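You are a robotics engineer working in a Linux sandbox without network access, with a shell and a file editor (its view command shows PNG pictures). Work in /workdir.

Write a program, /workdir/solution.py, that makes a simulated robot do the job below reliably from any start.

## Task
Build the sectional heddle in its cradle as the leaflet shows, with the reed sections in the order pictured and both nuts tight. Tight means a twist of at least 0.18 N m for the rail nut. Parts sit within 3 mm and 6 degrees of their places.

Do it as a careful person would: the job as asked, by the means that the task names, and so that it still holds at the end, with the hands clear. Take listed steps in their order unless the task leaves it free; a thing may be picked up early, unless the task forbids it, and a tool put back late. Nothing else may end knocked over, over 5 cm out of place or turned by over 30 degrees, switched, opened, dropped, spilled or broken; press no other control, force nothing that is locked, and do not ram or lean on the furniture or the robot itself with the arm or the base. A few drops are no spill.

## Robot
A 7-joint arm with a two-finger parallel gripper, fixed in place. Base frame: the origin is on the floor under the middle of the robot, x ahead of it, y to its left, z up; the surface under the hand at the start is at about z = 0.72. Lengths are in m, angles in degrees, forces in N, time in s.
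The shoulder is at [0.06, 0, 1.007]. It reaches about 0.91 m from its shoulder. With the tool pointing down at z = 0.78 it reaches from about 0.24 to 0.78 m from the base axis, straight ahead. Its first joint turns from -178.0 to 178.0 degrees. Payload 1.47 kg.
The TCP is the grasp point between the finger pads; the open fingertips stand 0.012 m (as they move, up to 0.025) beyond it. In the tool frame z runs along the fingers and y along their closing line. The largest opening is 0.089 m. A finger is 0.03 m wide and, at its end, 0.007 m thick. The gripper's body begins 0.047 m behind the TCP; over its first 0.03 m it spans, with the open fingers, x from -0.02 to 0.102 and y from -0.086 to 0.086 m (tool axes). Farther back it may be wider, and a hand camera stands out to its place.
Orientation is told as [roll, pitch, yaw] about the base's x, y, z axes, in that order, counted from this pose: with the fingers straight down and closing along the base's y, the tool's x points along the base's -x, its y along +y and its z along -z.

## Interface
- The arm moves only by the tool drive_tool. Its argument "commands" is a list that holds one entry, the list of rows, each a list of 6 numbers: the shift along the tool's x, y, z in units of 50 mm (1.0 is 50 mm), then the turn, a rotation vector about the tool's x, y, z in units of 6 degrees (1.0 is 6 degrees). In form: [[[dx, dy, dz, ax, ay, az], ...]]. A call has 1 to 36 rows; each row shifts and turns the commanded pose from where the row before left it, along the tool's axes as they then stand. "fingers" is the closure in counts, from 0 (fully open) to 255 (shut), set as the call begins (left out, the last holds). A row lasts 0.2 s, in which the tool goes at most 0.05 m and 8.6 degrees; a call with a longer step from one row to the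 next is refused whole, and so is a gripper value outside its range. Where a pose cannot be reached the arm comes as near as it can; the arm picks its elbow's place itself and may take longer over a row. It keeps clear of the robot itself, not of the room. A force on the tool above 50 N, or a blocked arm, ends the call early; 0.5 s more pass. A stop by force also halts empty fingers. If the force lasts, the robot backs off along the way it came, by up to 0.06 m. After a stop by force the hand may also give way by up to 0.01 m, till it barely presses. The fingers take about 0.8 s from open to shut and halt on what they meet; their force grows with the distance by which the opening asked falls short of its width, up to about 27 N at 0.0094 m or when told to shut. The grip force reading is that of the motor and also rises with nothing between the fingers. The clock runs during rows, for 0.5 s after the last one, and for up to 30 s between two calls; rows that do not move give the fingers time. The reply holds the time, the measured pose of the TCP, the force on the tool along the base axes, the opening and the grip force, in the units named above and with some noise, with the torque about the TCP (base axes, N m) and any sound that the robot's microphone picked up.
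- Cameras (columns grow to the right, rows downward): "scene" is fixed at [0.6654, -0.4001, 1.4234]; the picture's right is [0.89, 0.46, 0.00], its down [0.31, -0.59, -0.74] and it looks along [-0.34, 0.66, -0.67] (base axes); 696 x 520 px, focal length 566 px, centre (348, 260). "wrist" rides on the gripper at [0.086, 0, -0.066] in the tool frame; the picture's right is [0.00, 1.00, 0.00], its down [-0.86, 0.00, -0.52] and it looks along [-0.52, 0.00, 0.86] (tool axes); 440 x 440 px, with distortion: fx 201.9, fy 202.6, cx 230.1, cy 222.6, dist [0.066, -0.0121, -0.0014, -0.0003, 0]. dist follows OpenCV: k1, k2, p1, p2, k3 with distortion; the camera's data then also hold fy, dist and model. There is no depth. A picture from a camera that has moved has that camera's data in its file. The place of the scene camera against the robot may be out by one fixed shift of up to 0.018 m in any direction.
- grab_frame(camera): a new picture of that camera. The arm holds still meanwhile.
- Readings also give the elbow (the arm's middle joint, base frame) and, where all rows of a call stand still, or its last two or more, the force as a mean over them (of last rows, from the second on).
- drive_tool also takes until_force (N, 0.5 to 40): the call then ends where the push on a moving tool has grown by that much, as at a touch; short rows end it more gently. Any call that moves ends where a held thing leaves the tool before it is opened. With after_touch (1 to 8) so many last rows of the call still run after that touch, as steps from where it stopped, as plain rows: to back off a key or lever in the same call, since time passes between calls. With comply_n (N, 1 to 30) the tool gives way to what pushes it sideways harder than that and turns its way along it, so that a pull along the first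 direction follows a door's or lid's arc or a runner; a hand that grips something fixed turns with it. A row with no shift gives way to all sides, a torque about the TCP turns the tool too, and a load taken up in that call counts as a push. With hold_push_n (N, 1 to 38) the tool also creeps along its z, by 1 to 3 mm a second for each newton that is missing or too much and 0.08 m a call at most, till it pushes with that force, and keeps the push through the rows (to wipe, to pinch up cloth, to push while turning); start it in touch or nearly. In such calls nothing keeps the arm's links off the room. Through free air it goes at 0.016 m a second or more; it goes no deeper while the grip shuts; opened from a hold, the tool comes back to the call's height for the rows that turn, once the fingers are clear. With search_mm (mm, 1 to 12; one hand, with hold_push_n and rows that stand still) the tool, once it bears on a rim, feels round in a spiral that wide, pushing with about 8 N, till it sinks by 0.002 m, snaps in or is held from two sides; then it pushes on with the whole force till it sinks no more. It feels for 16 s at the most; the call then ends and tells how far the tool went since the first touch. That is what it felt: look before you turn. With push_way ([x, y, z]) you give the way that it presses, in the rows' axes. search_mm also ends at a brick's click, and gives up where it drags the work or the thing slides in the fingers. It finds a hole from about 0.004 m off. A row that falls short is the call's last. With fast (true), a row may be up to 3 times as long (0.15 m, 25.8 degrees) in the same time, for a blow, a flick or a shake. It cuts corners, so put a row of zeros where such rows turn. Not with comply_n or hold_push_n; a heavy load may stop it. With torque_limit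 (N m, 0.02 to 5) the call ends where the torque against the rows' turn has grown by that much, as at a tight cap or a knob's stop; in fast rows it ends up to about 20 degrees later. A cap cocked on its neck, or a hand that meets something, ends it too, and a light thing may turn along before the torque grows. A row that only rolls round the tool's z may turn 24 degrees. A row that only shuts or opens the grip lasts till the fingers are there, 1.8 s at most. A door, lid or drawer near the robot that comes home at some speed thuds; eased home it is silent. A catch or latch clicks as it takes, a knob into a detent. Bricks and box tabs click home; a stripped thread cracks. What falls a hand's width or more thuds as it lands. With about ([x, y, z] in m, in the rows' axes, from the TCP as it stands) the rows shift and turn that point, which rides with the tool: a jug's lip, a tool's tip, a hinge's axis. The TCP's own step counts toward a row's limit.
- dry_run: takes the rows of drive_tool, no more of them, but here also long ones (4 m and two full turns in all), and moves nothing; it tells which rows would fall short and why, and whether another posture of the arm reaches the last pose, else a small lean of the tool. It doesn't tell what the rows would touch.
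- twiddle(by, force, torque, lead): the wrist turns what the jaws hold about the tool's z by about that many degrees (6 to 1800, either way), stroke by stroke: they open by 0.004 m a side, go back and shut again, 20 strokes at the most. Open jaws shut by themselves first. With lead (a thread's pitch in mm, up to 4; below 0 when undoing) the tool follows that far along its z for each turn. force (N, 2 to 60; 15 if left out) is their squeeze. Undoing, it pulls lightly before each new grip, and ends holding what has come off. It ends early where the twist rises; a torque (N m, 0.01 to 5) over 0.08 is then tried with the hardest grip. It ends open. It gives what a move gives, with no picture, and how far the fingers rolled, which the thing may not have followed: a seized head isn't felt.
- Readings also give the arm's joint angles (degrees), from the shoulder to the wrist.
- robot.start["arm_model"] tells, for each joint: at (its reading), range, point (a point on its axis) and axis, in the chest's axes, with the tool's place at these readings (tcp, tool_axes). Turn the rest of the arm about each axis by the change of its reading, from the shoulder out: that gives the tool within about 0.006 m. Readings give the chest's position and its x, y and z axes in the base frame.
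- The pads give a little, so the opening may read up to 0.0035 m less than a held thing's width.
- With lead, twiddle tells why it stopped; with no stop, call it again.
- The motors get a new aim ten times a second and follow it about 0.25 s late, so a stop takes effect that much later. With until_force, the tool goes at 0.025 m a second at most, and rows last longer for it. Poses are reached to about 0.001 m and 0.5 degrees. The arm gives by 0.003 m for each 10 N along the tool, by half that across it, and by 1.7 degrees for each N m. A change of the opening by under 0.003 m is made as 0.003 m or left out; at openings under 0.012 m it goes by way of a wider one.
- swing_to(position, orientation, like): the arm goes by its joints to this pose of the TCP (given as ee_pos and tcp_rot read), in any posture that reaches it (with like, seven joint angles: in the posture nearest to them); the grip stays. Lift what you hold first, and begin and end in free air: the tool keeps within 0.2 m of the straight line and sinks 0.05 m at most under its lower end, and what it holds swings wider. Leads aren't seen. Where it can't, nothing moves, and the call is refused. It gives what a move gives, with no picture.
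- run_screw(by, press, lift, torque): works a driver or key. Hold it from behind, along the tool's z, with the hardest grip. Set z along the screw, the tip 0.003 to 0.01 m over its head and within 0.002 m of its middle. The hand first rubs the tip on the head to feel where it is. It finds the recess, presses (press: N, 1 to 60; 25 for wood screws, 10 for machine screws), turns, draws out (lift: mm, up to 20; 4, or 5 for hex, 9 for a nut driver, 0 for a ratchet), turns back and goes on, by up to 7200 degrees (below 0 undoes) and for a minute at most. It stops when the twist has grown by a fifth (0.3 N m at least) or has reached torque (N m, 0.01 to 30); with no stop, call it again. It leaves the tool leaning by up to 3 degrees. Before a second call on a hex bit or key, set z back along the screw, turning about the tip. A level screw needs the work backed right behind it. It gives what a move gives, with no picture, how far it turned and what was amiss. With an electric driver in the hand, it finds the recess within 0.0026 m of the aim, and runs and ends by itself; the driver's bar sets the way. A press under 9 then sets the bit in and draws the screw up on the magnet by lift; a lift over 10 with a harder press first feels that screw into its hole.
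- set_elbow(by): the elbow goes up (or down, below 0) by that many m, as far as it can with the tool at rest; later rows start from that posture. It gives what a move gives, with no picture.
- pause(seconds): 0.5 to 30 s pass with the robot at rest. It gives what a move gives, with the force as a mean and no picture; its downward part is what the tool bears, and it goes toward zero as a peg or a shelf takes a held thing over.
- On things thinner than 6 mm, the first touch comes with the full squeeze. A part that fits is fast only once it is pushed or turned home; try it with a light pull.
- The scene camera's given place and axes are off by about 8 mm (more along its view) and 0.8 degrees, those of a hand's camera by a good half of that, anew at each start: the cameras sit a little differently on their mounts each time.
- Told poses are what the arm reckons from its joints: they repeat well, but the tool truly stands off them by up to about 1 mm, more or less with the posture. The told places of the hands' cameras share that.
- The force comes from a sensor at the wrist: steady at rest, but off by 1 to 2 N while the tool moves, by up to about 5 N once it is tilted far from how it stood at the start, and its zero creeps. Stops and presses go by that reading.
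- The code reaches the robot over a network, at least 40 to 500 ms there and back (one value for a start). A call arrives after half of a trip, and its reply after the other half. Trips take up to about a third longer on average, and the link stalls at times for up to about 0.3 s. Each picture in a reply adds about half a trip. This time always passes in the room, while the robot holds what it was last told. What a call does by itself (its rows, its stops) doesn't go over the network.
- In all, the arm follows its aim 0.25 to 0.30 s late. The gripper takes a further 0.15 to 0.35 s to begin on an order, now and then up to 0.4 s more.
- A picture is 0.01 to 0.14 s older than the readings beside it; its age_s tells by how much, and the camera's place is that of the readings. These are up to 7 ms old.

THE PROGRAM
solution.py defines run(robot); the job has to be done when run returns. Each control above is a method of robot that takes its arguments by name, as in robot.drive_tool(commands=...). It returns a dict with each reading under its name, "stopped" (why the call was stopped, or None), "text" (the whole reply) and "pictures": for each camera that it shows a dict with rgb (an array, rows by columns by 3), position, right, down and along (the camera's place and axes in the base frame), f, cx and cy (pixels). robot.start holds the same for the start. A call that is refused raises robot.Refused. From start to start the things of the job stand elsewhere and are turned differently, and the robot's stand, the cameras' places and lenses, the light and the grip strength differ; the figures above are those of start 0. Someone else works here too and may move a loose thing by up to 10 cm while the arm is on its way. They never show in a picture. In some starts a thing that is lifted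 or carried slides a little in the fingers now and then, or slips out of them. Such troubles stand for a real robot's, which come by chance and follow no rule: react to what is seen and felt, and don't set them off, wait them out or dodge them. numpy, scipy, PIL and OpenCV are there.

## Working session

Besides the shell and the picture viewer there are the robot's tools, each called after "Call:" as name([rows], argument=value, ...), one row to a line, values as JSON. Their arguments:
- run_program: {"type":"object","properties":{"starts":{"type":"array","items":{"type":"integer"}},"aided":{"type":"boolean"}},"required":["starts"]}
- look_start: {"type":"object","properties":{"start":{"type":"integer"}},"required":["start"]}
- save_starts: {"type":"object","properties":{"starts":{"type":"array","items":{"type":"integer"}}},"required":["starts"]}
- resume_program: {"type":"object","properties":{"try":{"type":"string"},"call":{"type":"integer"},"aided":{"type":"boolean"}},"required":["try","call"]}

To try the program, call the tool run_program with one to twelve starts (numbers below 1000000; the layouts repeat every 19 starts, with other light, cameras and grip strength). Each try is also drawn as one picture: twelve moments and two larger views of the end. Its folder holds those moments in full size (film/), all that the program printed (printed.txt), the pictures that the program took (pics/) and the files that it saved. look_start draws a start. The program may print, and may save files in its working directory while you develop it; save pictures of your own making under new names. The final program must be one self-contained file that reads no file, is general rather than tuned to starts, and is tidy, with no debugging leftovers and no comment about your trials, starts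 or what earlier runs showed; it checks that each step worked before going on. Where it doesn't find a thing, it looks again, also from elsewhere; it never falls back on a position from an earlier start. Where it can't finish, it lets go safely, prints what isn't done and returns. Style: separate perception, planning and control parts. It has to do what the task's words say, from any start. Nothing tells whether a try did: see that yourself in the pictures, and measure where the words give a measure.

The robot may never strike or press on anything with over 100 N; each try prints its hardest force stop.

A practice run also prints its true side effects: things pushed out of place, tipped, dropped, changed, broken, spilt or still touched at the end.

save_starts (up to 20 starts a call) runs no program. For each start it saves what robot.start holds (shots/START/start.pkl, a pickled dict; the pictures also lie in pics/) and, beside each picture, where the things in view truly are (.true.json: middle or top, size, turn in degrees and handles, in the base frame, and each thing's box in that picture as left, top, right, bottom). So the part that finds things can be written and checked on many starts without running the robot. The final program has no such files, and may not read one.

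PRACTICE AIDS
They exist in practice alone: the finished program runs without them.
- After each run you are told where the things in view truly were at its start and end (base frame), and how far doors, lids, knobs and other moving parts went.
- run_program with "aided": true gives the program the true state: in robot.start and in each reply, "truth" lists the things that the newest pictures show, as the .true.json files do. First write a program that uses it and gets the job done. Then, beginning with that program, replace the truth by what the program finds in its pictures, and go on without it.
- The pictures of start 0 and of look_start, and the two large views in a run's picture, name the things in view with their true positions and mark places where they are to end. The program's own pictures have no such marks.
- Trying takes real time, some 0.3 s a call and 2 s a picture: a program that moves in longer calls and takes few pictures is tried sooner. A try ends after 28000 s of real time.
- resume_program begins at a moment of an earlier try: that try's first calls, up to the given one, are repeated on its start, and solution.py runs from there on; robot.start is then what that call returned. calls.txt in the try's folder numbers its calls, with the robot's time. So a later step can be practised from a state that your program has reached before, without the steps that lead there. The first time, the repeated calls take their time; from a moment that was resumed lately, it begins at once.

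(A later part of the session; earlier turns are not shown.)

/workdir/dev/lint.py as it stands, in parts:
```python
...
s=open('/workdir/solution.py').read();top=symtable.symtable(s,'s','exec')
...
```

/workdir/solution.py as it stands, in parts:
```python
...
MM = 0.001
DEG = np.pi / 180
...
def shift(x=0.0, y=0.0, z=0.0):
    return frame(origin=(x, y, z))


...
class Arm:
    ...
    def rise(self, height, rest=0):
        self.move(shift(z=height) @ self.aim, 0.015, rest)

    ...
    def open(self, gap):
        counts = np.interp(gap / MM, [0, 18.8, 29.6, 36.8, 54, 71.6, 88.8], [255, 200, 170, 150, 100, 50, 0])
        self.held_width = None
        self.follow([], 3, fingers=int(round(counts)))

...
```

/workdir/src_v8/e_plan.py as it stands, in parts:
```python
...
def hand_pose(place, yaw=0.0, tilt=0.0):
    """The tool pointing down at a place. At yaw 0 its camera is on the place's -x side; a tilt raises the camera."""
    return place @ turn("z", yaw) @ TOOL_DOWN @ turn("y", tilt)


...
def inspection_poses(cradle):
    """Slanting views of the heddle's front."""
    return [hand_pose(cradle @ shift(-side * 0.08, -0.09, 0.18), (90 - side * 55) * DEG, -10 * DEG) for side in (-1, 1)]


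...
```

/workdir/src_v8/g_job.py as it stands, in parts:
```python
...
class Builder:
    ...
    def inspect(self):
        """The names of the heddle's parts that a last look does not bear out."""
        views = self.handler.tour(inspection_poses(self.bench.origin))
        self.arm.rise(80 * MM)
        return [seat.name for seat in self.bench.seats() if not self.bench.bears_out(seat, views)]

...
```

```bash
cd /workdir && cat src/d_scene.py
```

```text
# ======================================================================================
# Perception: finding and following the things on the table
# ======================================================================================

TABLE_HEIGHT = 0.72
ON_TABLE = spreads(3, 3, 0.7, 0.1, 0.1, 3)
AT_KNOWN_HEIGHT = spreads(3, 3, 0.05, 0.05, 0.05, 3)
NEARLY_KNOWN = spreads(1, 1, 0.02, 0.02, 0.02, 0.4)
IN_FINGERS = spreads(0.3, 1, 0.05, 0.8, 0.15, 0.15)
ON_THREAD = spreads(1, 1, 3, 0.3, 0.3, 0.1)
SEATED = spreads(1, 1, 0.3, 1, 0.5, 0.5)
BORNE_OUT, SURE = 0.42, 0.65
STOCK = {CRADLE: ("cradle", 1), STUDDED_RAIL: ("studded rail", 1), GROOVED_RAIL: ("grooved rail", 1),
         REED: ("reed", 8), RACK: ("rack", 2), POST: ("post", 2), NUT: ("nut", 2)}
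LEAFLET_ORDER = ("blue", "white", "yellow", "yellow", "white", "blue")
SPARE = "red reed"
REED_NAMES = ("blue reed", "white reed", "yellow reed", SPARE)
TINTS = {**dict(zip(REED_NAMES, [(6, -48), (3, 13), (9, 70), (74, 55)])),
         "post": (29, 48), "nut": (14, 70), "studded rail": (14, 43), "grooved rail": (13, 48)}
U = spreads(1, 1, 1, 1, 1, 1)  # DEV


def colours_at(views, points, parts=(), own=None):
    """The Lab colours of these points (base frame) in all views that show them."""
    colours = [np.zeros((0, 3))]
    for view in views:
        pixels = view.project(points)
        colours.append(sample(view.lab, pixels[None])[0][view.inside(pixels) & ~view.hidden(points, parts, own)])
    return np.vstack(colours)


def tint_of(part, views, parts):
    """None if too little is in sight. Glare washes a reed out, so its most vivid spots count."""
    spots = part.shape.core(80)
    if part.shape is REED:
        xs, ys = np.linspace(-16, 16, 7) * MM, span(REED_THICKNESS / 2)
        spots = (block(xs, ys, np.array([19.5, 90, 95]) * MM) + block(xs, [0], [REED_HEIGHT])
                 + block(span(REED_WIDTH / 2), [0], np.array([89, 92, 95]) * MM))
    found = tints(colours_at(views, moved(part.pose, spots), [part] * (part.shape is REED) + parts, part))
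    if len(found) < 6:
        return None
    vividness = norm(found - TINTS["white reed"], axis=1)
    return np.median(found[vividness >= np.quantile(vividness, 0.6 * (part.shape is REED))], axis=0)


def attitudes_of(shape):
    """The ways in which a part may lie, up to a flip. A rail is only ever carried along the cradle."""
    if shape in RAILS:
        return [frame(axes) for axes in Rotation.from_euler("ZYX", block(
            np.arange(-30, 31, 1.5), np.arange(-7.5, 8, 1.5), np.arange(-105, 106, 7.5)), degrees=True).as_matrix()]
    spins = [turn("y", np.pi / 2) @ turn("z", k * 18 * DEG) for k in range(1 if shape.is_round else 10)]
    return [way @ spin for way in dome(15 * DEG if shape is NUT else 6 * DEG) for spin in spins]


def put_down(shape, pose, table, axis):
    """The nearest pose in which the part rests on the table with this axis of its own plumb."""
    local = inv(table) @ pose
    up = local[:3, axis] * np.sign(local[2, axis])
    righted = twist(np.r_[0, 0, 0, unit(np.cross(up, (0, 0, 1))) * np.arccos(min(up[2], 1))]) @ frame(local[:3, :3])
    across = moved(local, shape.middle) - moved(righted, shape.middle)
    return table @ shift(*across[:2], -moved(righted, shape.cloud)[:, 2].min()) @ righted


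def rested(part, table, tolerance=3 * MM):
    """The pose of a part that was found in free attitude: turned about its own axis, as far as that changes
    nothing, so that it lies on its +x or -y side, and flat on the table where it nearly is."""
    pose, shape = part.pose, part.shape
    if shape is POST and pose[2, 2] < 0:
        pose = pose @ shape.flip
    if shape.is_round:
        pose = pose @ turn("z", np.arctan2(-pose[2, 1], -pose[2, 0]))
    elif shape in (REED, STUDDED_RAIL) and pose[2, 0] > pose[2, 1]:
        pose = pose @ turn("z", np.pi)
    flat = put_down(shape, pose, table, np.abs(pose[2, :3]).argmax())
    if norm(moved(flat, shape.cloud) - moved(pose, shape.cloud), axis=1).max() < tolerance:
        return flat
    return shift(z=max(0, -moved(inv(table) @ pose, shape.cloud)[:, 2].min())) @ pose


def looks_like_cradle(pose, views):
    """The cradle is a slate-blue strip with wood on both sides."""
    xs = np.linspace(-0.12, 0.12, 25)
    strips = [tints(colours_at(views, moved(pose, np.c_[xs, y + 0 * xs, 0 * xs])))[:, 1] for y in (0, 0.047, -0.047)]
    if min(map(len, strips)) < 4:
        return False
    middle, *sides = map(np.median, strips)
    return middle < 20 and min(sides) > middle + 12 and max(sides) > middle + 22


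def upside_down(rail, views, parts):
    """Whether the face that is taken for the grooved rail's top has the dark groove along its middle."""
    xs = np.linspace(-0.12, 0.12, 25)
    middle, sides = (colours_at(views, moved(rail.pose, block(xs, ys, [GROOVED_HEIGHT])), [rail, *parts], rail)[:, 0]
                     for ys in ([0], span(10 * MM)))
    print("   groove", np.median(middle) / np.median(sides)) if min(len(middle), len(sides)) > 20 else None  # DEV
    return min(len(middle), len(sides)) > 20 and np.median(middle) < 0.78 * np.median(sides)


def facing_robot(pose):
    """The pose or its half turn, whichever has its y axis away from the robot."""
    return pose if pose[:2, 1] @ pose[:2, 3] > 0 else pose @ turn("z", np.pi)


def spot_cradle(view):
    """The cradle's rough pose, or None."""
    table = TableMap([view], shift(0.2, 0, TABLE_HEIGHT), (0.65, 0.85), cell=3 * MM)
    for pose in table.search(CRADLE, count=25):
        if looks_like_cradle(pose, [view]):
            return facing_robot(pose)
    return None


def overlaps(part, other):
    """Whether a part's top edges lie in or on another part, other than round a stud. A rail may carry parts."""
    if part.shape in RAILS and other.shape in (REED, POST, NUT):
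        return False
    if part.shape is other.shape and norm(part.centre - other.centre) < 7 * MM:
        return True
    top = moved(inv(other.pose) @ part.pose, part.shape.points[part.shape.telling])
    solids = other.shape.solids[:-2] if other.shape is STUDDED_RAIL else other.shape.solids
    return any((solid.clearance(top) < 0.9 * MM).mean() > 0.05 for solid in solids)


def clearances(part, other, points):
    """How far these points of a part keep from another part."""
    points = moved(inv(other.pose) @ part.pose, points)
    return np.min([solid.clearance(points) for solid in other.shape.solids], axis=0)


def pierces(part, other):
    """Whether a part reaches into another by more than errors explain; a reed's tenon may be in a slot."""
    points = part.shape.cloud[part.shape.cloud[:, 2] >= TENON * (part.shape is REED)]
    if part.shape.is_round and other.shape is REED:
        return (clearances(other, part, REED.cloud) < -2.5 * MM).sum() > 3
    return (clearances(part, other, points) < -2.5 * MM).mean() > 0.06


def seats_in(cradle, rail=None, top_rail=None):
    """The heddle's seats in the leaflet's order. Where a rail is not yet in place, its seat stands in for it."""
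    bottom = Seat("studded rail", STUDDED_RAIL, cradle, shift(z=CRADLE_FLOOR), CRADLE_WALL)
    rail, height = rail or bottom, STUDDED_HEIGHT + POST_HEIGHT
    reeds = [Seat(f"{colour} reed", REED, rail, shift(x, 0, STUDDED_HEIGHT - TENON), TENON)
             for colour, x in zip(LEAFLET_ORDER, POCKET_XS)]
    posts = [Seat("post", POST, rail, shift(x, 0, STUDDED_HEIGHT), STUD_TOP - STUDDED_HEIGHT) for x in span(STUD_X)]
    top = Seat("grooved rail", GROOVED_RAIL, rail, shift(z=height), STUD_TOP - height)
    nuts = [Seat("nut", NUT, top_rail or top, shift(x, 0, GROOVED_HEIGHT), top.guided - GROOVED_HEIGHT)
            for x in span(STUD_X)]
    return [bottom, *reeds[::-1], *posts, top, *nuts]


class Bench:
    """What is known of the things on the table. Each search in a row that misses something makes the next one
    wider and more lenient."""

    def __init__(self, origin):
        self.origin, self.parts, self.misses = origin, [], 0

    @property
    def lenience(self):
        return 0.055 * min(self.misses, 3)

    @property
    def frontward(self):
        return -self.origin[:3, 1]

    def shaped(self, shape):
        return [part for part in self.parts if part.shape is shape]

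    def others(self, part):
        return [other for other in self.parts if other is not part]

    def occupant(self, seat):
        return next((part for part in self.parts if seat.takes(part)), None)

    def seats(self):
        bases = self.shaped(CRADLE)
        for shape in RAILS:
            if bases:
                rail = self.occupant(next(seat for seat in seats_in(*bases) if seat.shape is shape))
                if rail and rail.pose[:3, 0] @ self.origin[:3, 0] < 0:
                    rail.pose = rail.pose @ turn("z", np.pi)
                bases.append(rail)
        return seats_in(*bases) if bases else []

    def fitted(self):
        return [part for part in map(self.occupant, self.seats()) if part]

    def loose(self, name=None):
        """The things, or those of this name, that are not part of the heddle yet."""
        fitted = self.fitted()
        return [part for part in self.parts if part not in fitted and part.shape in STOCK and name in (None, part.name)]

    def missing(self):
        """The names of the things that the job needs and that were not found."""
        needed = ["cradle", "leaflet", "rack", "rack"] + [seat.name for seat in seats_in(None)]
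        return list((collections.Counter(needed) - collections.Counter(part.name for part in self.parts)).elements())

    def slots(self):
        return [Seat("reed", REED, rack, shift(0, y, SLOT_FLOOR), TENON) for rack in self.shaped(RACK) for y in SLOT_YS]

    def tint_for(self, name):
        """The tint that such a part has in this light, judged by the rails, posts and nuts found so far."""
        casts = [part.tint - TINTS[part.name] for part in self.parts if part.name in TINTS and part.shape is not REED]
        return TINTS[name] + np.median(casts or [np.zeros(2)], axis=0)

    def admit(self, trials, views, least=BORNE_OUT):
        """Adds those of the trial parts that the views truly show, the surest first."""
        for share, part in sorted(((support(part, views, self.parts), part) for part in trials), key=lambda x: -x[0]):
            if share < least or not self.lacks(part.shape):
                break
            part.tint = tint_of(part, views, self.parts)
            if part.tint is None or any(overlaps(part, other) for other in self.parts):
                continue
            if part.shape is GROOVED_RAIL and upside_down(part, views, self.parts):
                part.pose = part.pose @ part.shape.flip
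            doubtful = share < SURE - self.lenience and part.name in (*REED_NAMES, "post", "nut")
            if not doubtful or likeness(part.tint, self.tint_for(part.name)) > 0.1:
                part.share = share  # DEV
                self.parts.append(part)
        self.name_reeds()

    def possible(self, trials):
        return [part for part in trials if not any(pierces(part, other) for other in self.parts)]

    def upright_trials(self, shape, poses, views):
        """Parts fitted to the views from the proposed poses; a nut may be upside down, a rail on its side."""
        trials = [Part(STOCK[shape][0], shape, pose) for pose in poses]
        trials += [Part("nut", NUT, pose @ NUT.flip) for pose in poses if shape is NUT]
        trials += [Part("grooved rail", shape, shift(z=(RAIL_WIDTH - GROOVED_HEIGHT) / 2) @ pose @ shape.rolled(1))
                   for pose in poses if shape is GROOVED_RAIL]
        trials = [part for part in trials if not any(overlaps(part, other) for other in self.parts)]
        for part in trials:
            fit({part: ON_TABLE}, views, self.parts, reaches=(2.5, 1.5, 1))
            if not part.standing:
                part.pose = rested(part, self.origin)
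        return trials

    def name_reeds(self):
        """The kit has two reeds of each colour, which settles the doubtful ones."""
        reeds, names = self.shaped(REED), 2 * REED_NAMES
        misfits = [norm(reed.tint - TINTS[name]) ** 2 for reed in reeds for name in names]
        for i, k in zip(*linear_sum_assignment(np.reshape(misfits, (len(reeds), len(names))))):
            reeds[i].name = names[k]

    def lacks(self, shape):
        return len(self.shaped(shape)) < STOCK[shape][1]

    def search(self, shapes, views):
        """Looks all over the table for upright parts of these shapes. Small ones must show clearly."""
        table = TableMap(views, self.origin, (0.58, 0.32))
        for shape in filter(self.lacks, shapes):
            poses = table.search(shape, SLOT_FLOOR * (shape is REED), 4 + 2 * STOCK[shape][1] + 8 * shape.is_round)
            least = SURE if shape in (REED, POST, NUT) else BORNE_OUT
            self.admit(self.possible(self.upright_trials(shape, poses, views)), views, least)
        self.refine(views)

    def search_fallen(self, views):
        """Looks for the parts that are still lacking, in any attitude. Among so many trials some fit by chance,
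        so a part has to show more clearly than one whose place is known."""
        shapes = {seat.name: seat.shape for seat in seats_in(None) if seat.name in self.missing()}
        space = shapes and SpaceMap(views, self.origin, self.parts, {name: self.tint_for(name) for name in shapes})
        for name, shape in shapes.items():
            poses = space.search(shape, attitudes_of(shape), 14 + 6 * self.misses, name)
            if self.misses:
                poses += space.search(shape, attitudes_of(shape), 25 * min(self.misses, 3))
            trials = [Part(name, shape, pose) for pose in poses]
            trials += [Part(name, shape, pose @ shape.flip) for pose in poses if shape in (REED, NUT)]
            for part in trials:
                shake(part, views, self.parts)
                propped = any(clearances(part, other, shape.cloud).min() < 2.5 * MM for other in self.parts)
                part.pose = rested(part, self.origin, 3 * MM if propped else 6 * MM)
                fit({part: AT_KNOWN_HEIGHT}, views, self.parts, reaches=(2, 1.5, 1))
            self.admit(self.possible(filter(space.bears, trials)), views, max(0.59 - 0.035 * self.misses, BORNE_OUT))

    def search_seats(self, views, lenience=0.0):
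        """Looks for the parts that are lacking in the heddle itself. A rail always shows well there."""
        for seat in self.seats():
            if self.lacks(seat.shape) and not self.occupant(seat) and seat.base in self.parts:
                heights = np.arange(0, seat.guided, 2 * MM) if seat.shape is NUT else [0.0]
                trials = self.upright_trials(seat.shape, [seat.pose @ shift(z=z) for z in heights], views)
                for part in trials:
                    part.name = seat.name
                self.admit(filter(seat.takes, trials), views, 0.5 if seat.shape in RAILS else BORNE_OUT - lenience)

    def take_stock(self, views):
        """Drops the things that are no longer where they were, and finds those that are lacking. Loose rails
        are always found anew, since a shift along their length hardly shows; a spare reed that does not show
        is still kept clear of. A part that shows nowhere else need only show faintly in its seat."""
        matches = match_features(views)
        if not self.parts:
            calibrate(views[0].camera, matches)
        gone = [part for part in self.loose()
                if part.shape in RAILS or not self.confirm(part, views, AT_KNOWN_HEIGHT)]
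        self.parts = [part for part in self.parts if part not in gone]
        self.search([CRADLE], views)
        for cradle in self.shaped(CRADLE):
            self.origin = cradle.pose = facing_robot(cradle.pose)
        self.search_seats(views)
        self.search(RAILS, views)
        if not self.shaped(LEAFLET):
            self.place_leaflet(triangulate(matches))
        self.search([REED, RACK, POST, NUT], views)
        self.admit(self.upright_trials(REED, [slot.pose for slot in self.slots()], views), views)
        if self.shaped(CRADLE):
            self.search_fallen(views)
        if self.misses:
            self.search_seats(views, self.lenience)
        self.parts += [part for part in gone if part.name == SPARE][:2 - len(self.loose(SPARE))]
        self.misses = self.misses + 1 if self.missing() else 0

    def refine(self, views):
        """While the cradle is empty and no part has fallen, all things and the hand's camera are fitted together."""
        if not self.fitted() and all(part.standing for part in self.parts):
            leeway = {part: ON_TABLE for part in self.loose()}
            fit({**leeway, views[0].camera: CAMERA_LEEWAY / 3}, views, self.parts)

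    def place_leaflet(self, points):
        """The leaflet leans behind the cradle; its print tells how far behind."""
        for part in self.parts:
            local = moved(inv(part.pose), points)
            points = points[np.min([solid.clearance(local) for solid in part.shape.solids], axis=0) > 10 * MM]
        x, y, z = moved(inv(self.origin), points).T
        feet = (y - z * np.tan(LEAFLET_LEAN))[(np.abs(x) < 0.3) & (z > 15 * MM)]
        feet = feet[(feet > 0.06) & (feet < 0.3)]
        if len(feet) > 4:
            foot = feet[(np.abs(feet[:, None] - feet) < 4 * MM).sum(1).argmax()]
            foot = np.median(feet[np.abs(feet - foot) < 5 * MM])
            print("leaflet", foot, (np.abs(feet - foot) < 5 * MM).sum(), len(feet))  # DEV
            self.parts.append(Part("leaflet", LEAFLET, self.origin @ shift(y=foot)))

    def match(self, part, views, leeway, least=BORNE_OUT):
        """The part's pose as the views show it, or None if it is not about where it is thought to be."""
        pose, others = None, self.others(part)
        for reaches in (3, 2, 1.5, 1, 1, 0.8), (7, 5, 3.5, 2.5, 1.5, 1, 1, 0.8):
            trial = Part(part.name, part.shape, part.pose)
            fit({trial: leeway}, views, others, reaches)
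            share = support(trial, views, others)
            print("   confirm" if leeway is not SEATED else "   shows", part.name, round(share, 2), untwist(inv(part.pose) @ trial.pose) / U, "wide" * (reaches[0] > 3)) if share or reaches[0] == 3 else None  # DEV
            if share >= least:
                pose, least = trial.pose, share + 0.15
            if share >= SURE:
                break
        return pose

    def shows(self, part, views):
        return self.match(part, views, SEATED) is not None

    def bears_out(self, seat, views):
        """Whether a seat of the finished heddle holds its part. One that shows few edges must show its colour."""
        part = self.occupant(seat)
        tint = tint_of(part, views, self.parts)
        coloured = tint is not None and likeness(tint, self.tint_for(seat.name)) > 0.1
        return part.tight or self.match(part, views, SEATED, BORNE_OUT / 2 if coloured else BORNE_OUT) is not None

    def confirm(self, part, views, leeway):
        """Tells whether the part is about where it is thought to be, and if so updates it. The cradle and the
        rails in it take the whole heddle along."""
        pose = self.match(part, views, leeway)
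        if pose is not None:
            correction, heddle = pose @ inv(part.pose), self.shaped(CRADLE) + self.fitted()
            for thing in heddle if part in heddle and part.shape is not NUT else [part]:
                thing.pose = correction @ thing.pose
        return pose is not None


class Hold:
    """Follows a held part, which can slide and swivel between the pads.

    A grid of slides (swivel times lever, tool x, tool z) is scored in each picture. Near the last
    slide the scores add up over the pictures, so that edges of the background lose out; a slide elsewhere
    is believed only if it fits much better."""

    STEP = 0.75 * MM

    def __init__(self, part, grip, tool):
        offset = untwist(inv(tool) @ part.pose @ grip.tool) * (1, 0, 1, 0, 1, 0)
        self.part, self.grip, self.gripped = part, grip, twist(offset) @ inv(grip.tool)
        part.pose, part.held = self.gripped, True
        self.lever = np.clip(norm(moved(self.gripped, part.shape.points) - grip.pads, axis=1).max(), 30 * MM, 100 * MM)
        self.slides = np.moveaxis(np.mgrid[-20:21, -14:15, -4:25], 0, -1) * self.STEP
        self.belief, self.evidence, self.counted = self.around(np.zeros(3)), 1.0, np.eye(4)

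    def around(self, slide):
        doubt = (((self.slides - slide) / (1 * MM, 1 * MM, 0.1 * MM)) ** 2).sum(-1)
        return np.where(doubt < 7, -0.015 * doubt, -np.inf)

    def best(self, scores):
        return self.slides[np.unravel_index(scores.argmax(), scores.shape)]

    def pose_after(self, swivel, x, z):
        pads = shift(*self.grip.pads)
        return shift(x, 0, z) @ pads @ turn("y", swivel / self.lever) @ inv(pads) @ self.gripped

    def scores(self, view, parts):
        """How well each slide of the grid puts the part's outline on the picture's edges."""
        outline = Outline(self.part, view, parts)
        if outline.weights.sum() < 10:
            return np.zeros(self.belief.shape)
        in_plane = outline.slopes()[0][:, :3] @ self.part.pose[[0, 2], :3].T
        weights = outline.weights * np.minimum(norm(in_plane, axis=1) * MM, 1) ** 2
        chosen = draw_by(weights, 100)
        normals, to_camera = outline.drawn()[1][chosen], inv(view.pose) @ view.tool
        shifts = self.slides[0, ..., 1:].reshape(-1, 1, 2) @ to_camera[:3, [0, 2]].T
        scores = []
        for swivel in self.slides[:, 0, 0, 0]:
            points = moved(to_camera @ self.pose_after(swivel, 0, 0), outline.points[chosen])
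            scores.append(view.edge_match(view.pixels((points + shifts).astype(np.float32)), normals).mean(1))
        self.evidence = max(self.evidence, weights.sum())
        return np.reshape(scores, self.belief.shape) * weights.sum() / self.evidence

    def update(self, view, parts):
        scores = self.scores(view, parts)
        ways = (self.slides - self.best(self.belief)) / MM
        rivals = scores - 0.07 - norm(ways * (0.012, 0.02, 0.004), axis=-1)
        gain = rivals.max() - scores[np.isfinite(self.belief)].max()  # DEV
        if rivals.max() > scores[np.isfinite(self.belief)].max():
            self.belief = self.around(self.best(rivals)) + scores
        elif distance(view.tool, self.counted) > 10 * MM:
            self.belief, self.counted = self.belief + scores, view.tool
        self.part.pose = self.pose_after(*self.best(self.belief))
        fit({self.part: IN_FINGERS}, [view], parts, reaches=(3, 1.5, 1, 0.8))
        print("   hold", self.best(self.belief) / MM, "SLID" if gain > 0 else "", np.round([gain, scores.ravel()[self.belief.argmax()], support(self.part, [view], parts)], 2), untwist(inv(self.pose_after(*self.best(self.belief))) @ self.part.pose) / U)  # DEV
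```

```bash
cd /workdir && python3 - <<'EOF'
import re
p='src/e_plan.py'; s=open(p).read()
old='''    """Slanting views of the heddle's front."""
    return [hand_pose(cradle @ shift(-side * 0.08, -0.09, 0.18), (90 - side * 55) * DEG, -10 * DEG) for side in (-1, 1)]
'''
new='''    """Slanting views of the heddle's front, then one from well above it."""
    poses = [hand_pose(cradle @ shift(side * 0.08, -0.09, 0.18), (90 + side * 55) * DEG, -10 * DEG) for side in (1, -1)]
    return poses + [hand_pose(cradle @ shift(0, -0.07, 0.26), -90 * DEG)]
'''
assert old in s
open(p,'w').write(s.replace(old,new))
p='src/g_job.py'; s=open(p).read()
old='''        self.arm.rise(80 * MM)
'''
assert old in s
open(p,'w').write(s.replace(old,''))
EOF
python3 dev/build.py && python3 dev/lint.py; awk 'length>120' solution.py | head; grep -n "REC\|[^A-Za-z_]U[^A-Za-z_]\|DEV\|print(" solution.py; cat src/b_models.py
```

```text
2470 lines
unused arg skin spacing
unused arg hidden own
unused genexpr k
unused slopes pixels
unused slopes normals
unused arg fit views
unused arg fit parts
unused attitudes_of spins
unused arg looks_like_cradle pose
unused arg looks_like_cradle views
unused looks_like_cradle xs
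unused arg seats_in top_rail
unused arg shaped shape
unused arg others part
unused arg loose name
unused loose fitted
unused arg upright_trials shape
unused place_leaflet local
unused grips_for ways
unused fallen_grips_for rolls
unused fallen_grips_for rim
unused fallen_grips_for ways
unused arg aside seat
unused turns x
unused turns y
unused turns flips
unused free_slots terrain
unused stands terrain
unused stands grips
unused arg relocation clear_of
unused arg laying holders
unused arg roll angle
unused inspect views
2453:                    print(f"Fitted, but not borne out: {doubts}." if doubts else "The heddle is built and tight.")
2459:                print(f"Setback: {setback}.")
2466:        print("Not done:", ", ".join(names) or "the last check")
# ======================================================================================
# Part models (origin under the middle of the part, x along it, z up)
# ======================================================================================

class Shape:
    """The edges that a camera sees of a part, and the solids that it consists of."""

    def __init__(self, spacing, is_round=False):
        self.spacing, self.is_round = spacing, is_round
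        self.points, self.tangents = np.zeros((0, 3)), np.zeros((0, 3))
        self.edge_ids, self.telling, self.faint = np.zeros(0, int), np.zeros(0, bool), np.zeros(0, bool)
        self.rods, self.solids = [], []

    def _add(self, points, tangents, telling, faint=False):
        self.faint = np.r_[self.faint, np.full(len(points), faint)]
        self.edge_ids = np.r_[self.edge_ids, np.full(len(points), len(self.points))]
        self.points = np.vstack([self.points, points])
        self.tangents = np.vstack([self.tangents, np.broadcast_to(tangents, points.shape)])
        self.telling = np.r_[self.telling, np.full(len(points), telling)]

    def line(self, a, b, telling=False, faint=False):
        """A search goes by the telling edges, which are level. Faint ones only show against other things."""
        a, b = np.array(a, float), np.array(b, float)
        count = max(4, int(norm(b - a) / self.spacing))
        inset = min(0.25, 1.5 * MM / norm(b - a))
        self._add(a + np.linspace(inset, 1 - inset, count)[:, None] * (b - a), unit(b - a), telling, faint)

    def outline(self, corners, z, telling=False):
        for a, b in zip(corners, corners[1:] + corners[:1]):
            self.line((*a, z), (*b, z), telling)

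    def rectangle(self, xs, ys, z, telling=False):
        self.outline([(xs[0], ys[0]), (xs[1], ys[0]), (xs[1], ys[1]), (xs[0], ys[1])], z, telling)

    def ring(self, x, radius, z, telling=False):
        angles = np.linspace(0, 2 * np.pi, max(16, int(2 * np.pi * radius / self.spacing)), False)
        cos, sin = np.cos(angles), np.sin(angles)
        self._add(np.c_[x + radius * cos, radius * sin, z + 0 * cos], np.c_[-sin, cos, 0 * cos], telling)

    def box(self, xs, ys, zs, telling=False):
        self.rectangle(xs, ys, zs[0])
        self.rectangle(xs, ys, zs[1], telling)
        for x, y in itertools.product(xs, ys):
            self.line((x, y, zs[0]), (x, y, zs[1]))
        self.solids.append(Solid(block(xs, ys, zs)))

    def rod(self, x, radius, zs):
        self.rods.append((np.array([x, 0, zs[0]]), np.array([x, 0, zs[1]]), radius))
        angles = np.arange(12) * np.pi / 6
        self.solids.append(Solid([(x + radius * np.cos(a), radius * np.sin(a), z) for a in angles for z in zs]))

    def edges_from(self, eye):
        """Points, tangents and edge numbers, with the outlines that the rods have from the eye."""
        shown = ~self.faint
        for point, index in zip(self.points[self.faint], np.flatnonzero(self.faint)):
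            behind = point + np.outer([0.3 * MM, 0.1], unit(point - eye))
            shown[index] = not any(solid.hides(behind[:1], behind[1], 0)[0] for solid in self.solids)
        points, tangents, ids = [self.points[shown]], [self.tangents[shown]], [self.edge_ids[shown]]
        for a, b, radius in self.rods:
            axis = unit(b - a)
            out = eye - a - (eye - a) @ axis * axis
            if norm(out) < 2 * radius:
                continue
            cos = radius / norm(out)
            toward, sideways = cos * unit(out), np.sqrt(1 - cos ** 2) * np.cross(axis, unit(out))
            spine = a + np.linspace(0.08, 0.92, max(3, int(norm(b - a) / self.spacing)))[:, None] * (b - a)
            for side in (-1, 1):
                points.append(spine + radius * (toward + side * sideways))
                tangents.append(np.broadcast_to(axis, spine.shape))
                ids.append(np.full(len(spine), -len(ids)))
        return np.vstack(points), np.vstack(tangents), np.concatenate(ids)

    def cloud(self):
        return np.vstack([solid.cloud() for solid in self.solids])

    def middle(self):
        return (self.cloud.min(0) + self.cloud.max(0)) / 2

    def centroid(self):
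        return np.average([solid.middle for solid in self.solids], 0, [solid.volume for solid in self.solids])

    @property
    def ends(self):
        return np.outer(span(self.points[:, 0].max()), (1, 0, 0))

    def core(self, count):
        """Points a little under the surface, spread over the whole part."""
        points = np.vstack([solid.middle + 0.7 * (solid.cloud() - solid.middle) for solid in self.solids])
        return points[np.random.default_rng(0).choice(len(points), count)]

    def rolled(self, quarters):
        """So many quarter turns about the x axis through the part's middle."""
        return shift(*self.middle) @ turn("x", quarters * np.pi / 2) @ shift(*-self.middle)

    @property
    def flip(self):
        return self.rolled(2)


CRADLE_FLOOR, CRADLE_WALL = 8 * MM, 13 * MM
RAIL_LENGTH, RAIL_WIDTH, STUDDED_HEIGHT, GROOVED_HEIGHT = 340 * MM, 26 * MM, 26 * MM, 22 * MM
STUD_X, STUD_TOP, STUD_RADIUS = 154 * MM, 139 * MM, 2.9 * MM
POCKET_XS = (np.arange(6) - 2.5) * 46 * MM
REED_WIDTH, REED_THICKNESS, REED_HEIGHT, TENON = 44 * MM, 8 * MM, 104 * MM, 15 * MM
POST_RADIUS, POST_HEIGHT, PEG_HEIGHT = 9 * MM, 78 * MM, 24 * MM
NUT_RADIUS, NUT_HEIGHT, NUT_BOSS = 13 * MM, 12 * MM, 3.5 * MM
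RACK_HEIGHT, SLOT_FLOOR = 18 * MM, 3 * MM
SLOT_YS = (np.arange(4) - 1.5) * 75 * MM
LEAFLET_LEAN = 30 * DEG


def cradle_shape():
    shape = Shape(4 * MM)
    shape.box(span(182 * MM), span(35 * MM), (0, CRADLE_FLOOR), telling=True)
    zs = CRADLE_FLOOR, CRADLE_FLOOR + CRADLE_WALL
    tip, inner, outer, gap, side = np.array([141, 170.5, 180.6, 13.5, 23.7]) * MM
    for s in (-1, 1):
        corners = [(s * tip, gap), (s * inner, gap), (s * inner, -gap), (s * tip, -gap),
                   (s * tip, -side), (s * outer, -side), (s * outer, side), (s * tip, side)]
        shape.outline(corners, zs[0])
        shape.outline(corners, zs[1], telling=True)
        shape.solids += [Solid(block((s * inner, s * outer), span(side), zs)),
                         Solid(block((s * tip, s * outer), (gap, side), zs)),
                         Solid(block((s * tip, s * outer), (-gap, -side), zs))]
    return shape


def studded_rail_shape():
    shape, chamfer = Shape(4 * MM), 4 * MM
    shape.box(span(RAIL_LENGTH / 2), span(RAIL_WIDTH / 2), (chamfer, STUDDED_HEIGHT), telling=True)
    shape.solids.append(Solid(block(span(RAIL_LENGTH / 2 - chamfer), span(RAIL_WIDTH / 2 - chamfer), (0, chamfer))))
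    for x in span(STUD_X):
        shape.rod(x, STUD_RADIUS, (STUDDED_HEIGHT, STUD_TOP))
    for x in POCKET_XS:
        shape.rectangle(span(18.35 * MM, x), span(4.3 * MM), STUDDED_HEIGHT, telling=True)
    return shape


def grooved_rail_shape():
    shape = Shape(4 * MM)
    shape.box(span(RAIL_LENGTH / 2), span(RAIL_WIDTH / 2), (0, GROOVED_HEIGHT), telling=True)
    for x in span(STUD_X):
        shape.ring(x, 3.4 * MM, GROOVED_HEIGHT, telling=True)
    return shape


def reed_shape():
    shape = Shape(2.5 * MM)
    xs, ys, ridge, tenon = span(REED_WIDTH / 2), span(REED_THICKNESS / 2), span(1.5 * MM), span(18 * MM)
    bar_top, head, bevel, chamfer = np.array([23, 85, 100, 2]) * MM
    for side, end in itertools.product((0, 1), (-1, 1)):
        shape.line((tenon[side], 4 * MM * end, chamfer), (tenon[side], 4 * MM * end, TENON))
        shape.line((xs[side], 4 * MM * end, TENON), (xs[side], 4 * MM * end, bar_top))
        shape.line((21 * MM * end, ys[side] / 2, bar_top), (21 * MM * end, ys[side] / 2, head))
        shape.line((xs[side], 4 * MM * end, head), (xs[side], 4 * MM * end, bevel))
        shape.line((xs[side], 2.2 * MM * end, head), (xs[side], 4 * MM * end, head))
        shape.line((xs[side], 4 * MM * end, bevel), (xs[side], ridge[1] * end, REED_HEIGHT))
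    levels = (tenon, ys, chamfer), (xs, ys, TENON), (xs, ys, bar_top), (xs, ys, bevel), (xs, ridge, REED_HEIGHT)
    for side in (0, 1):
        for x, y, z in levels:
            shape.line((x[side], y[0], z), (x[side], y[1], z), telling=z >= bevel, faint=True)
        for y, z in (ys, bar_top), (ys, head), (ys, bevel), (ridge, REED_HEIGHT):
            shape.line((xs[0], y[side], z), (xs[1], y[side], z), telling=z >= bevel)
    shape.solids = [Solid(block(tenon, ys, (chamfer, TENON)) + block(span(16.5 * MM), span(2.5 * MM), [0])),
                    Solid(block(xs, ys, (TENON, bar_top))),
                    Solid(block(span(21 * MM), span(2 * MM), (bar_top, head))),
                    Solid(block(xs, ys, (head, bevel)) + block(xs, ridge, [REED_HEIGHT]))]
    return shape


def round_shape(radius, bottom, top, face, bore):
    shape = Shape(2 * MM, is_round=True)
    shape.rod(0, radius, (bottom, top))
    shape.ring(0, radius, bottom)
    shape.ring(0, face, top, telling=True)
    shape.ring(0, bore, top, telling=True)
    return shape


def nut_shape():
    """The boss underneath is a thin-lipped funnel that leads to the bore."""
    shape, lip = round_shape(12.7 * MM, NUT_BOSS, NUT_HEIGHT, 12.5 * MM, 2.8 * MM), 7.4 * MM
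    shape.rods.append((np.zeros(3), np.array([0, 0, NUT_BOSS]), lip))
    shape.solids += [Solid(block(span(0.3 * MM, x), span(0.3 * MM), (0, NUT_BOSS))) for x in span(lip - 1 * MM)]
    shape.ring(0, lip, 0)
    shape.ring(0, 2.8 * MM, NUT_BOSS)
    return shape


def rack_shape():
    shape = Shape(5 * MM)
    shape.box(span(30 * MM), span(132.5 * MM), (0, RACK_HEIGHT), telling=True)
    return shape


def leaflet_shape():
    """The sheet, leaning back toward +y, and the space behind it."""
    shape, xs, top = Shape(5 * MM), span(0.225), 0.28
    shape.solids.append(Solid(block(xs, [-3 * MM], [0]) + block(xs, [top * np.tan(LEAFLET_LEAN) - 3 * MM], (0, top))))
    return shape


CRADLE, STUDDED_RAIL, GROOVED_RAIL = cradle_shape(), studded_rail_shape(), grooved_rail_shape()
REED, RACK, LEAFLET = reed_shape(), rack_shape(), leaflet_shape()
POST = round_shape(8.6 * MM, 0, POST_HEIGHT, 8.2 * MM, 3.2 * MM)
NUT = nut_shape()
PEG = round_shape(3 * MM, 0, PEG_HEIGHT, 3 * MM, 1 * MM)
RAILS = STUDDED_RAIL, GROOVED_RAIL

FINGER_WIDTH, FULL_OPENING = 30 * MM, 89 * MM
TOOL_DOWN = frame(np.diag([-1.0, 1.0, -1.0]))
CAMERA_ON_TOOL = shift(0.0865, 0, -0.066) @ turn("y", -31.17 * DEG) @ turn("z", 90 * DEG)
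HAND_BODY = [
    Solid(block(span(20 * MM), span(50 * MM), [-47 * MM]) + block(span(38 * MM), span(52 * MM), [-150 * MM])),
    Solid(block((-60 * MM, -30 * MM), span(18 * MM), (-122 * MM, -80 * MM))),
    Solid(block((-115 * MM, 115 * MM), span(60 * MM), (-290 * MM, -190 * MM))),
]
HAND_CAMERA = Solid(block((70 * MM, 112 * MM), span(15 * MM), (-100 * MM, -55 * MM)))


def fingertip(gap):
    """How far the fingertips stand beyond the TCP at this opening."""
    return np.sqrt((53 * MM) ** 2 - (gap / 2 - 10 * MM) ** 2) - 27.5 * MM


def finger_solids(gap):
    tip, half, solids = fingertip(gap), gap / 2, []
    knuckle = 53 * MM + 0.39 * gap
    for s in (-1, 1):
        solids.append(Solid(block(span(FINGER_WIDTH / 2), (s * half, s * (half + 7 * MM)), (tip - 42 * MM, tip))))
        solids.append(Solid(block(span(10 * MM), (s * half, s * (half + 14 * MM)), (tip - 50 * MM, tip - 8 * MM))))
        solids.append(Solid(block(span(15 * MM), (s * half, s * (half + 16 * MM)), [tip - 36 * MM])
                            + block(span(15 * MM), [s * half / 2], [-50 * MM])
                            + block(span(8 * MM), [s * knuckle], (-36 * MM - 0.25 * gap, -75 * MM))))
    return solids


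@functools.lru_cache(maxsize=32)
def hand_cloud(*gaps):
    """Points all over the hand, with its fingers at each of these openings."""
    fingers = [solid for gap in gaps for solid in finger_solids(gap)]
    return np.vstack([solid.cloud() for solid in fingers + [HAND_CAMERA]]
                     + [solid.cloud(8 * MM) for solid in HAND_BODY])


class Part:
    """A thing and its pose: in the base frame, or in the tool frame while it is held."""

    def __init__(self, name, shape, pose):
        self.name, self.shape, self.pose = name, shape, pose
        self.held = self.tight = False
        self.tint = None

    @property
    def standing(self):
        return lean(self.pose) < 4 * DEG

    @property
    def centre(self):
        return moved(self.pose, self.shape.middle)

    def pose_in(self, view):
        return view.tool @ self.pose if self.held else self.pose


class Seat:
    """Where a part belongs: its pose on a base, and over what height the base guides it there."""

    def __init__(self, name, shape, base, on_base, guided=0.0):
        self.name, self.shape, self.base, self.on_base, self.guided = name, shape, base, on_base, guided

    @property
    def pose(self):
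        return self.base.pose @ self.on_base

    @property
    def reached(self):
        """How far the hand brings the part: a nut only as far as its thread."""
        return self.pose @ shift(z=self.guided / 2 * (self.shape is NUT))

    def takes(self, part):
        """Whether the part sits here; a nut may still be on its way down the thread."""
        offset = inv(self.pose) @ part.pose
        height = self.guided - 3 * MM if part.shape is NUT else 3 * MM
        return (part.name == self.name and not part.held and norm(offset[:2, 3]) < 3 * MM
                and -3 * MM < offset[2, 3] < height and lean(offset) < 2.5 * DEG)
```

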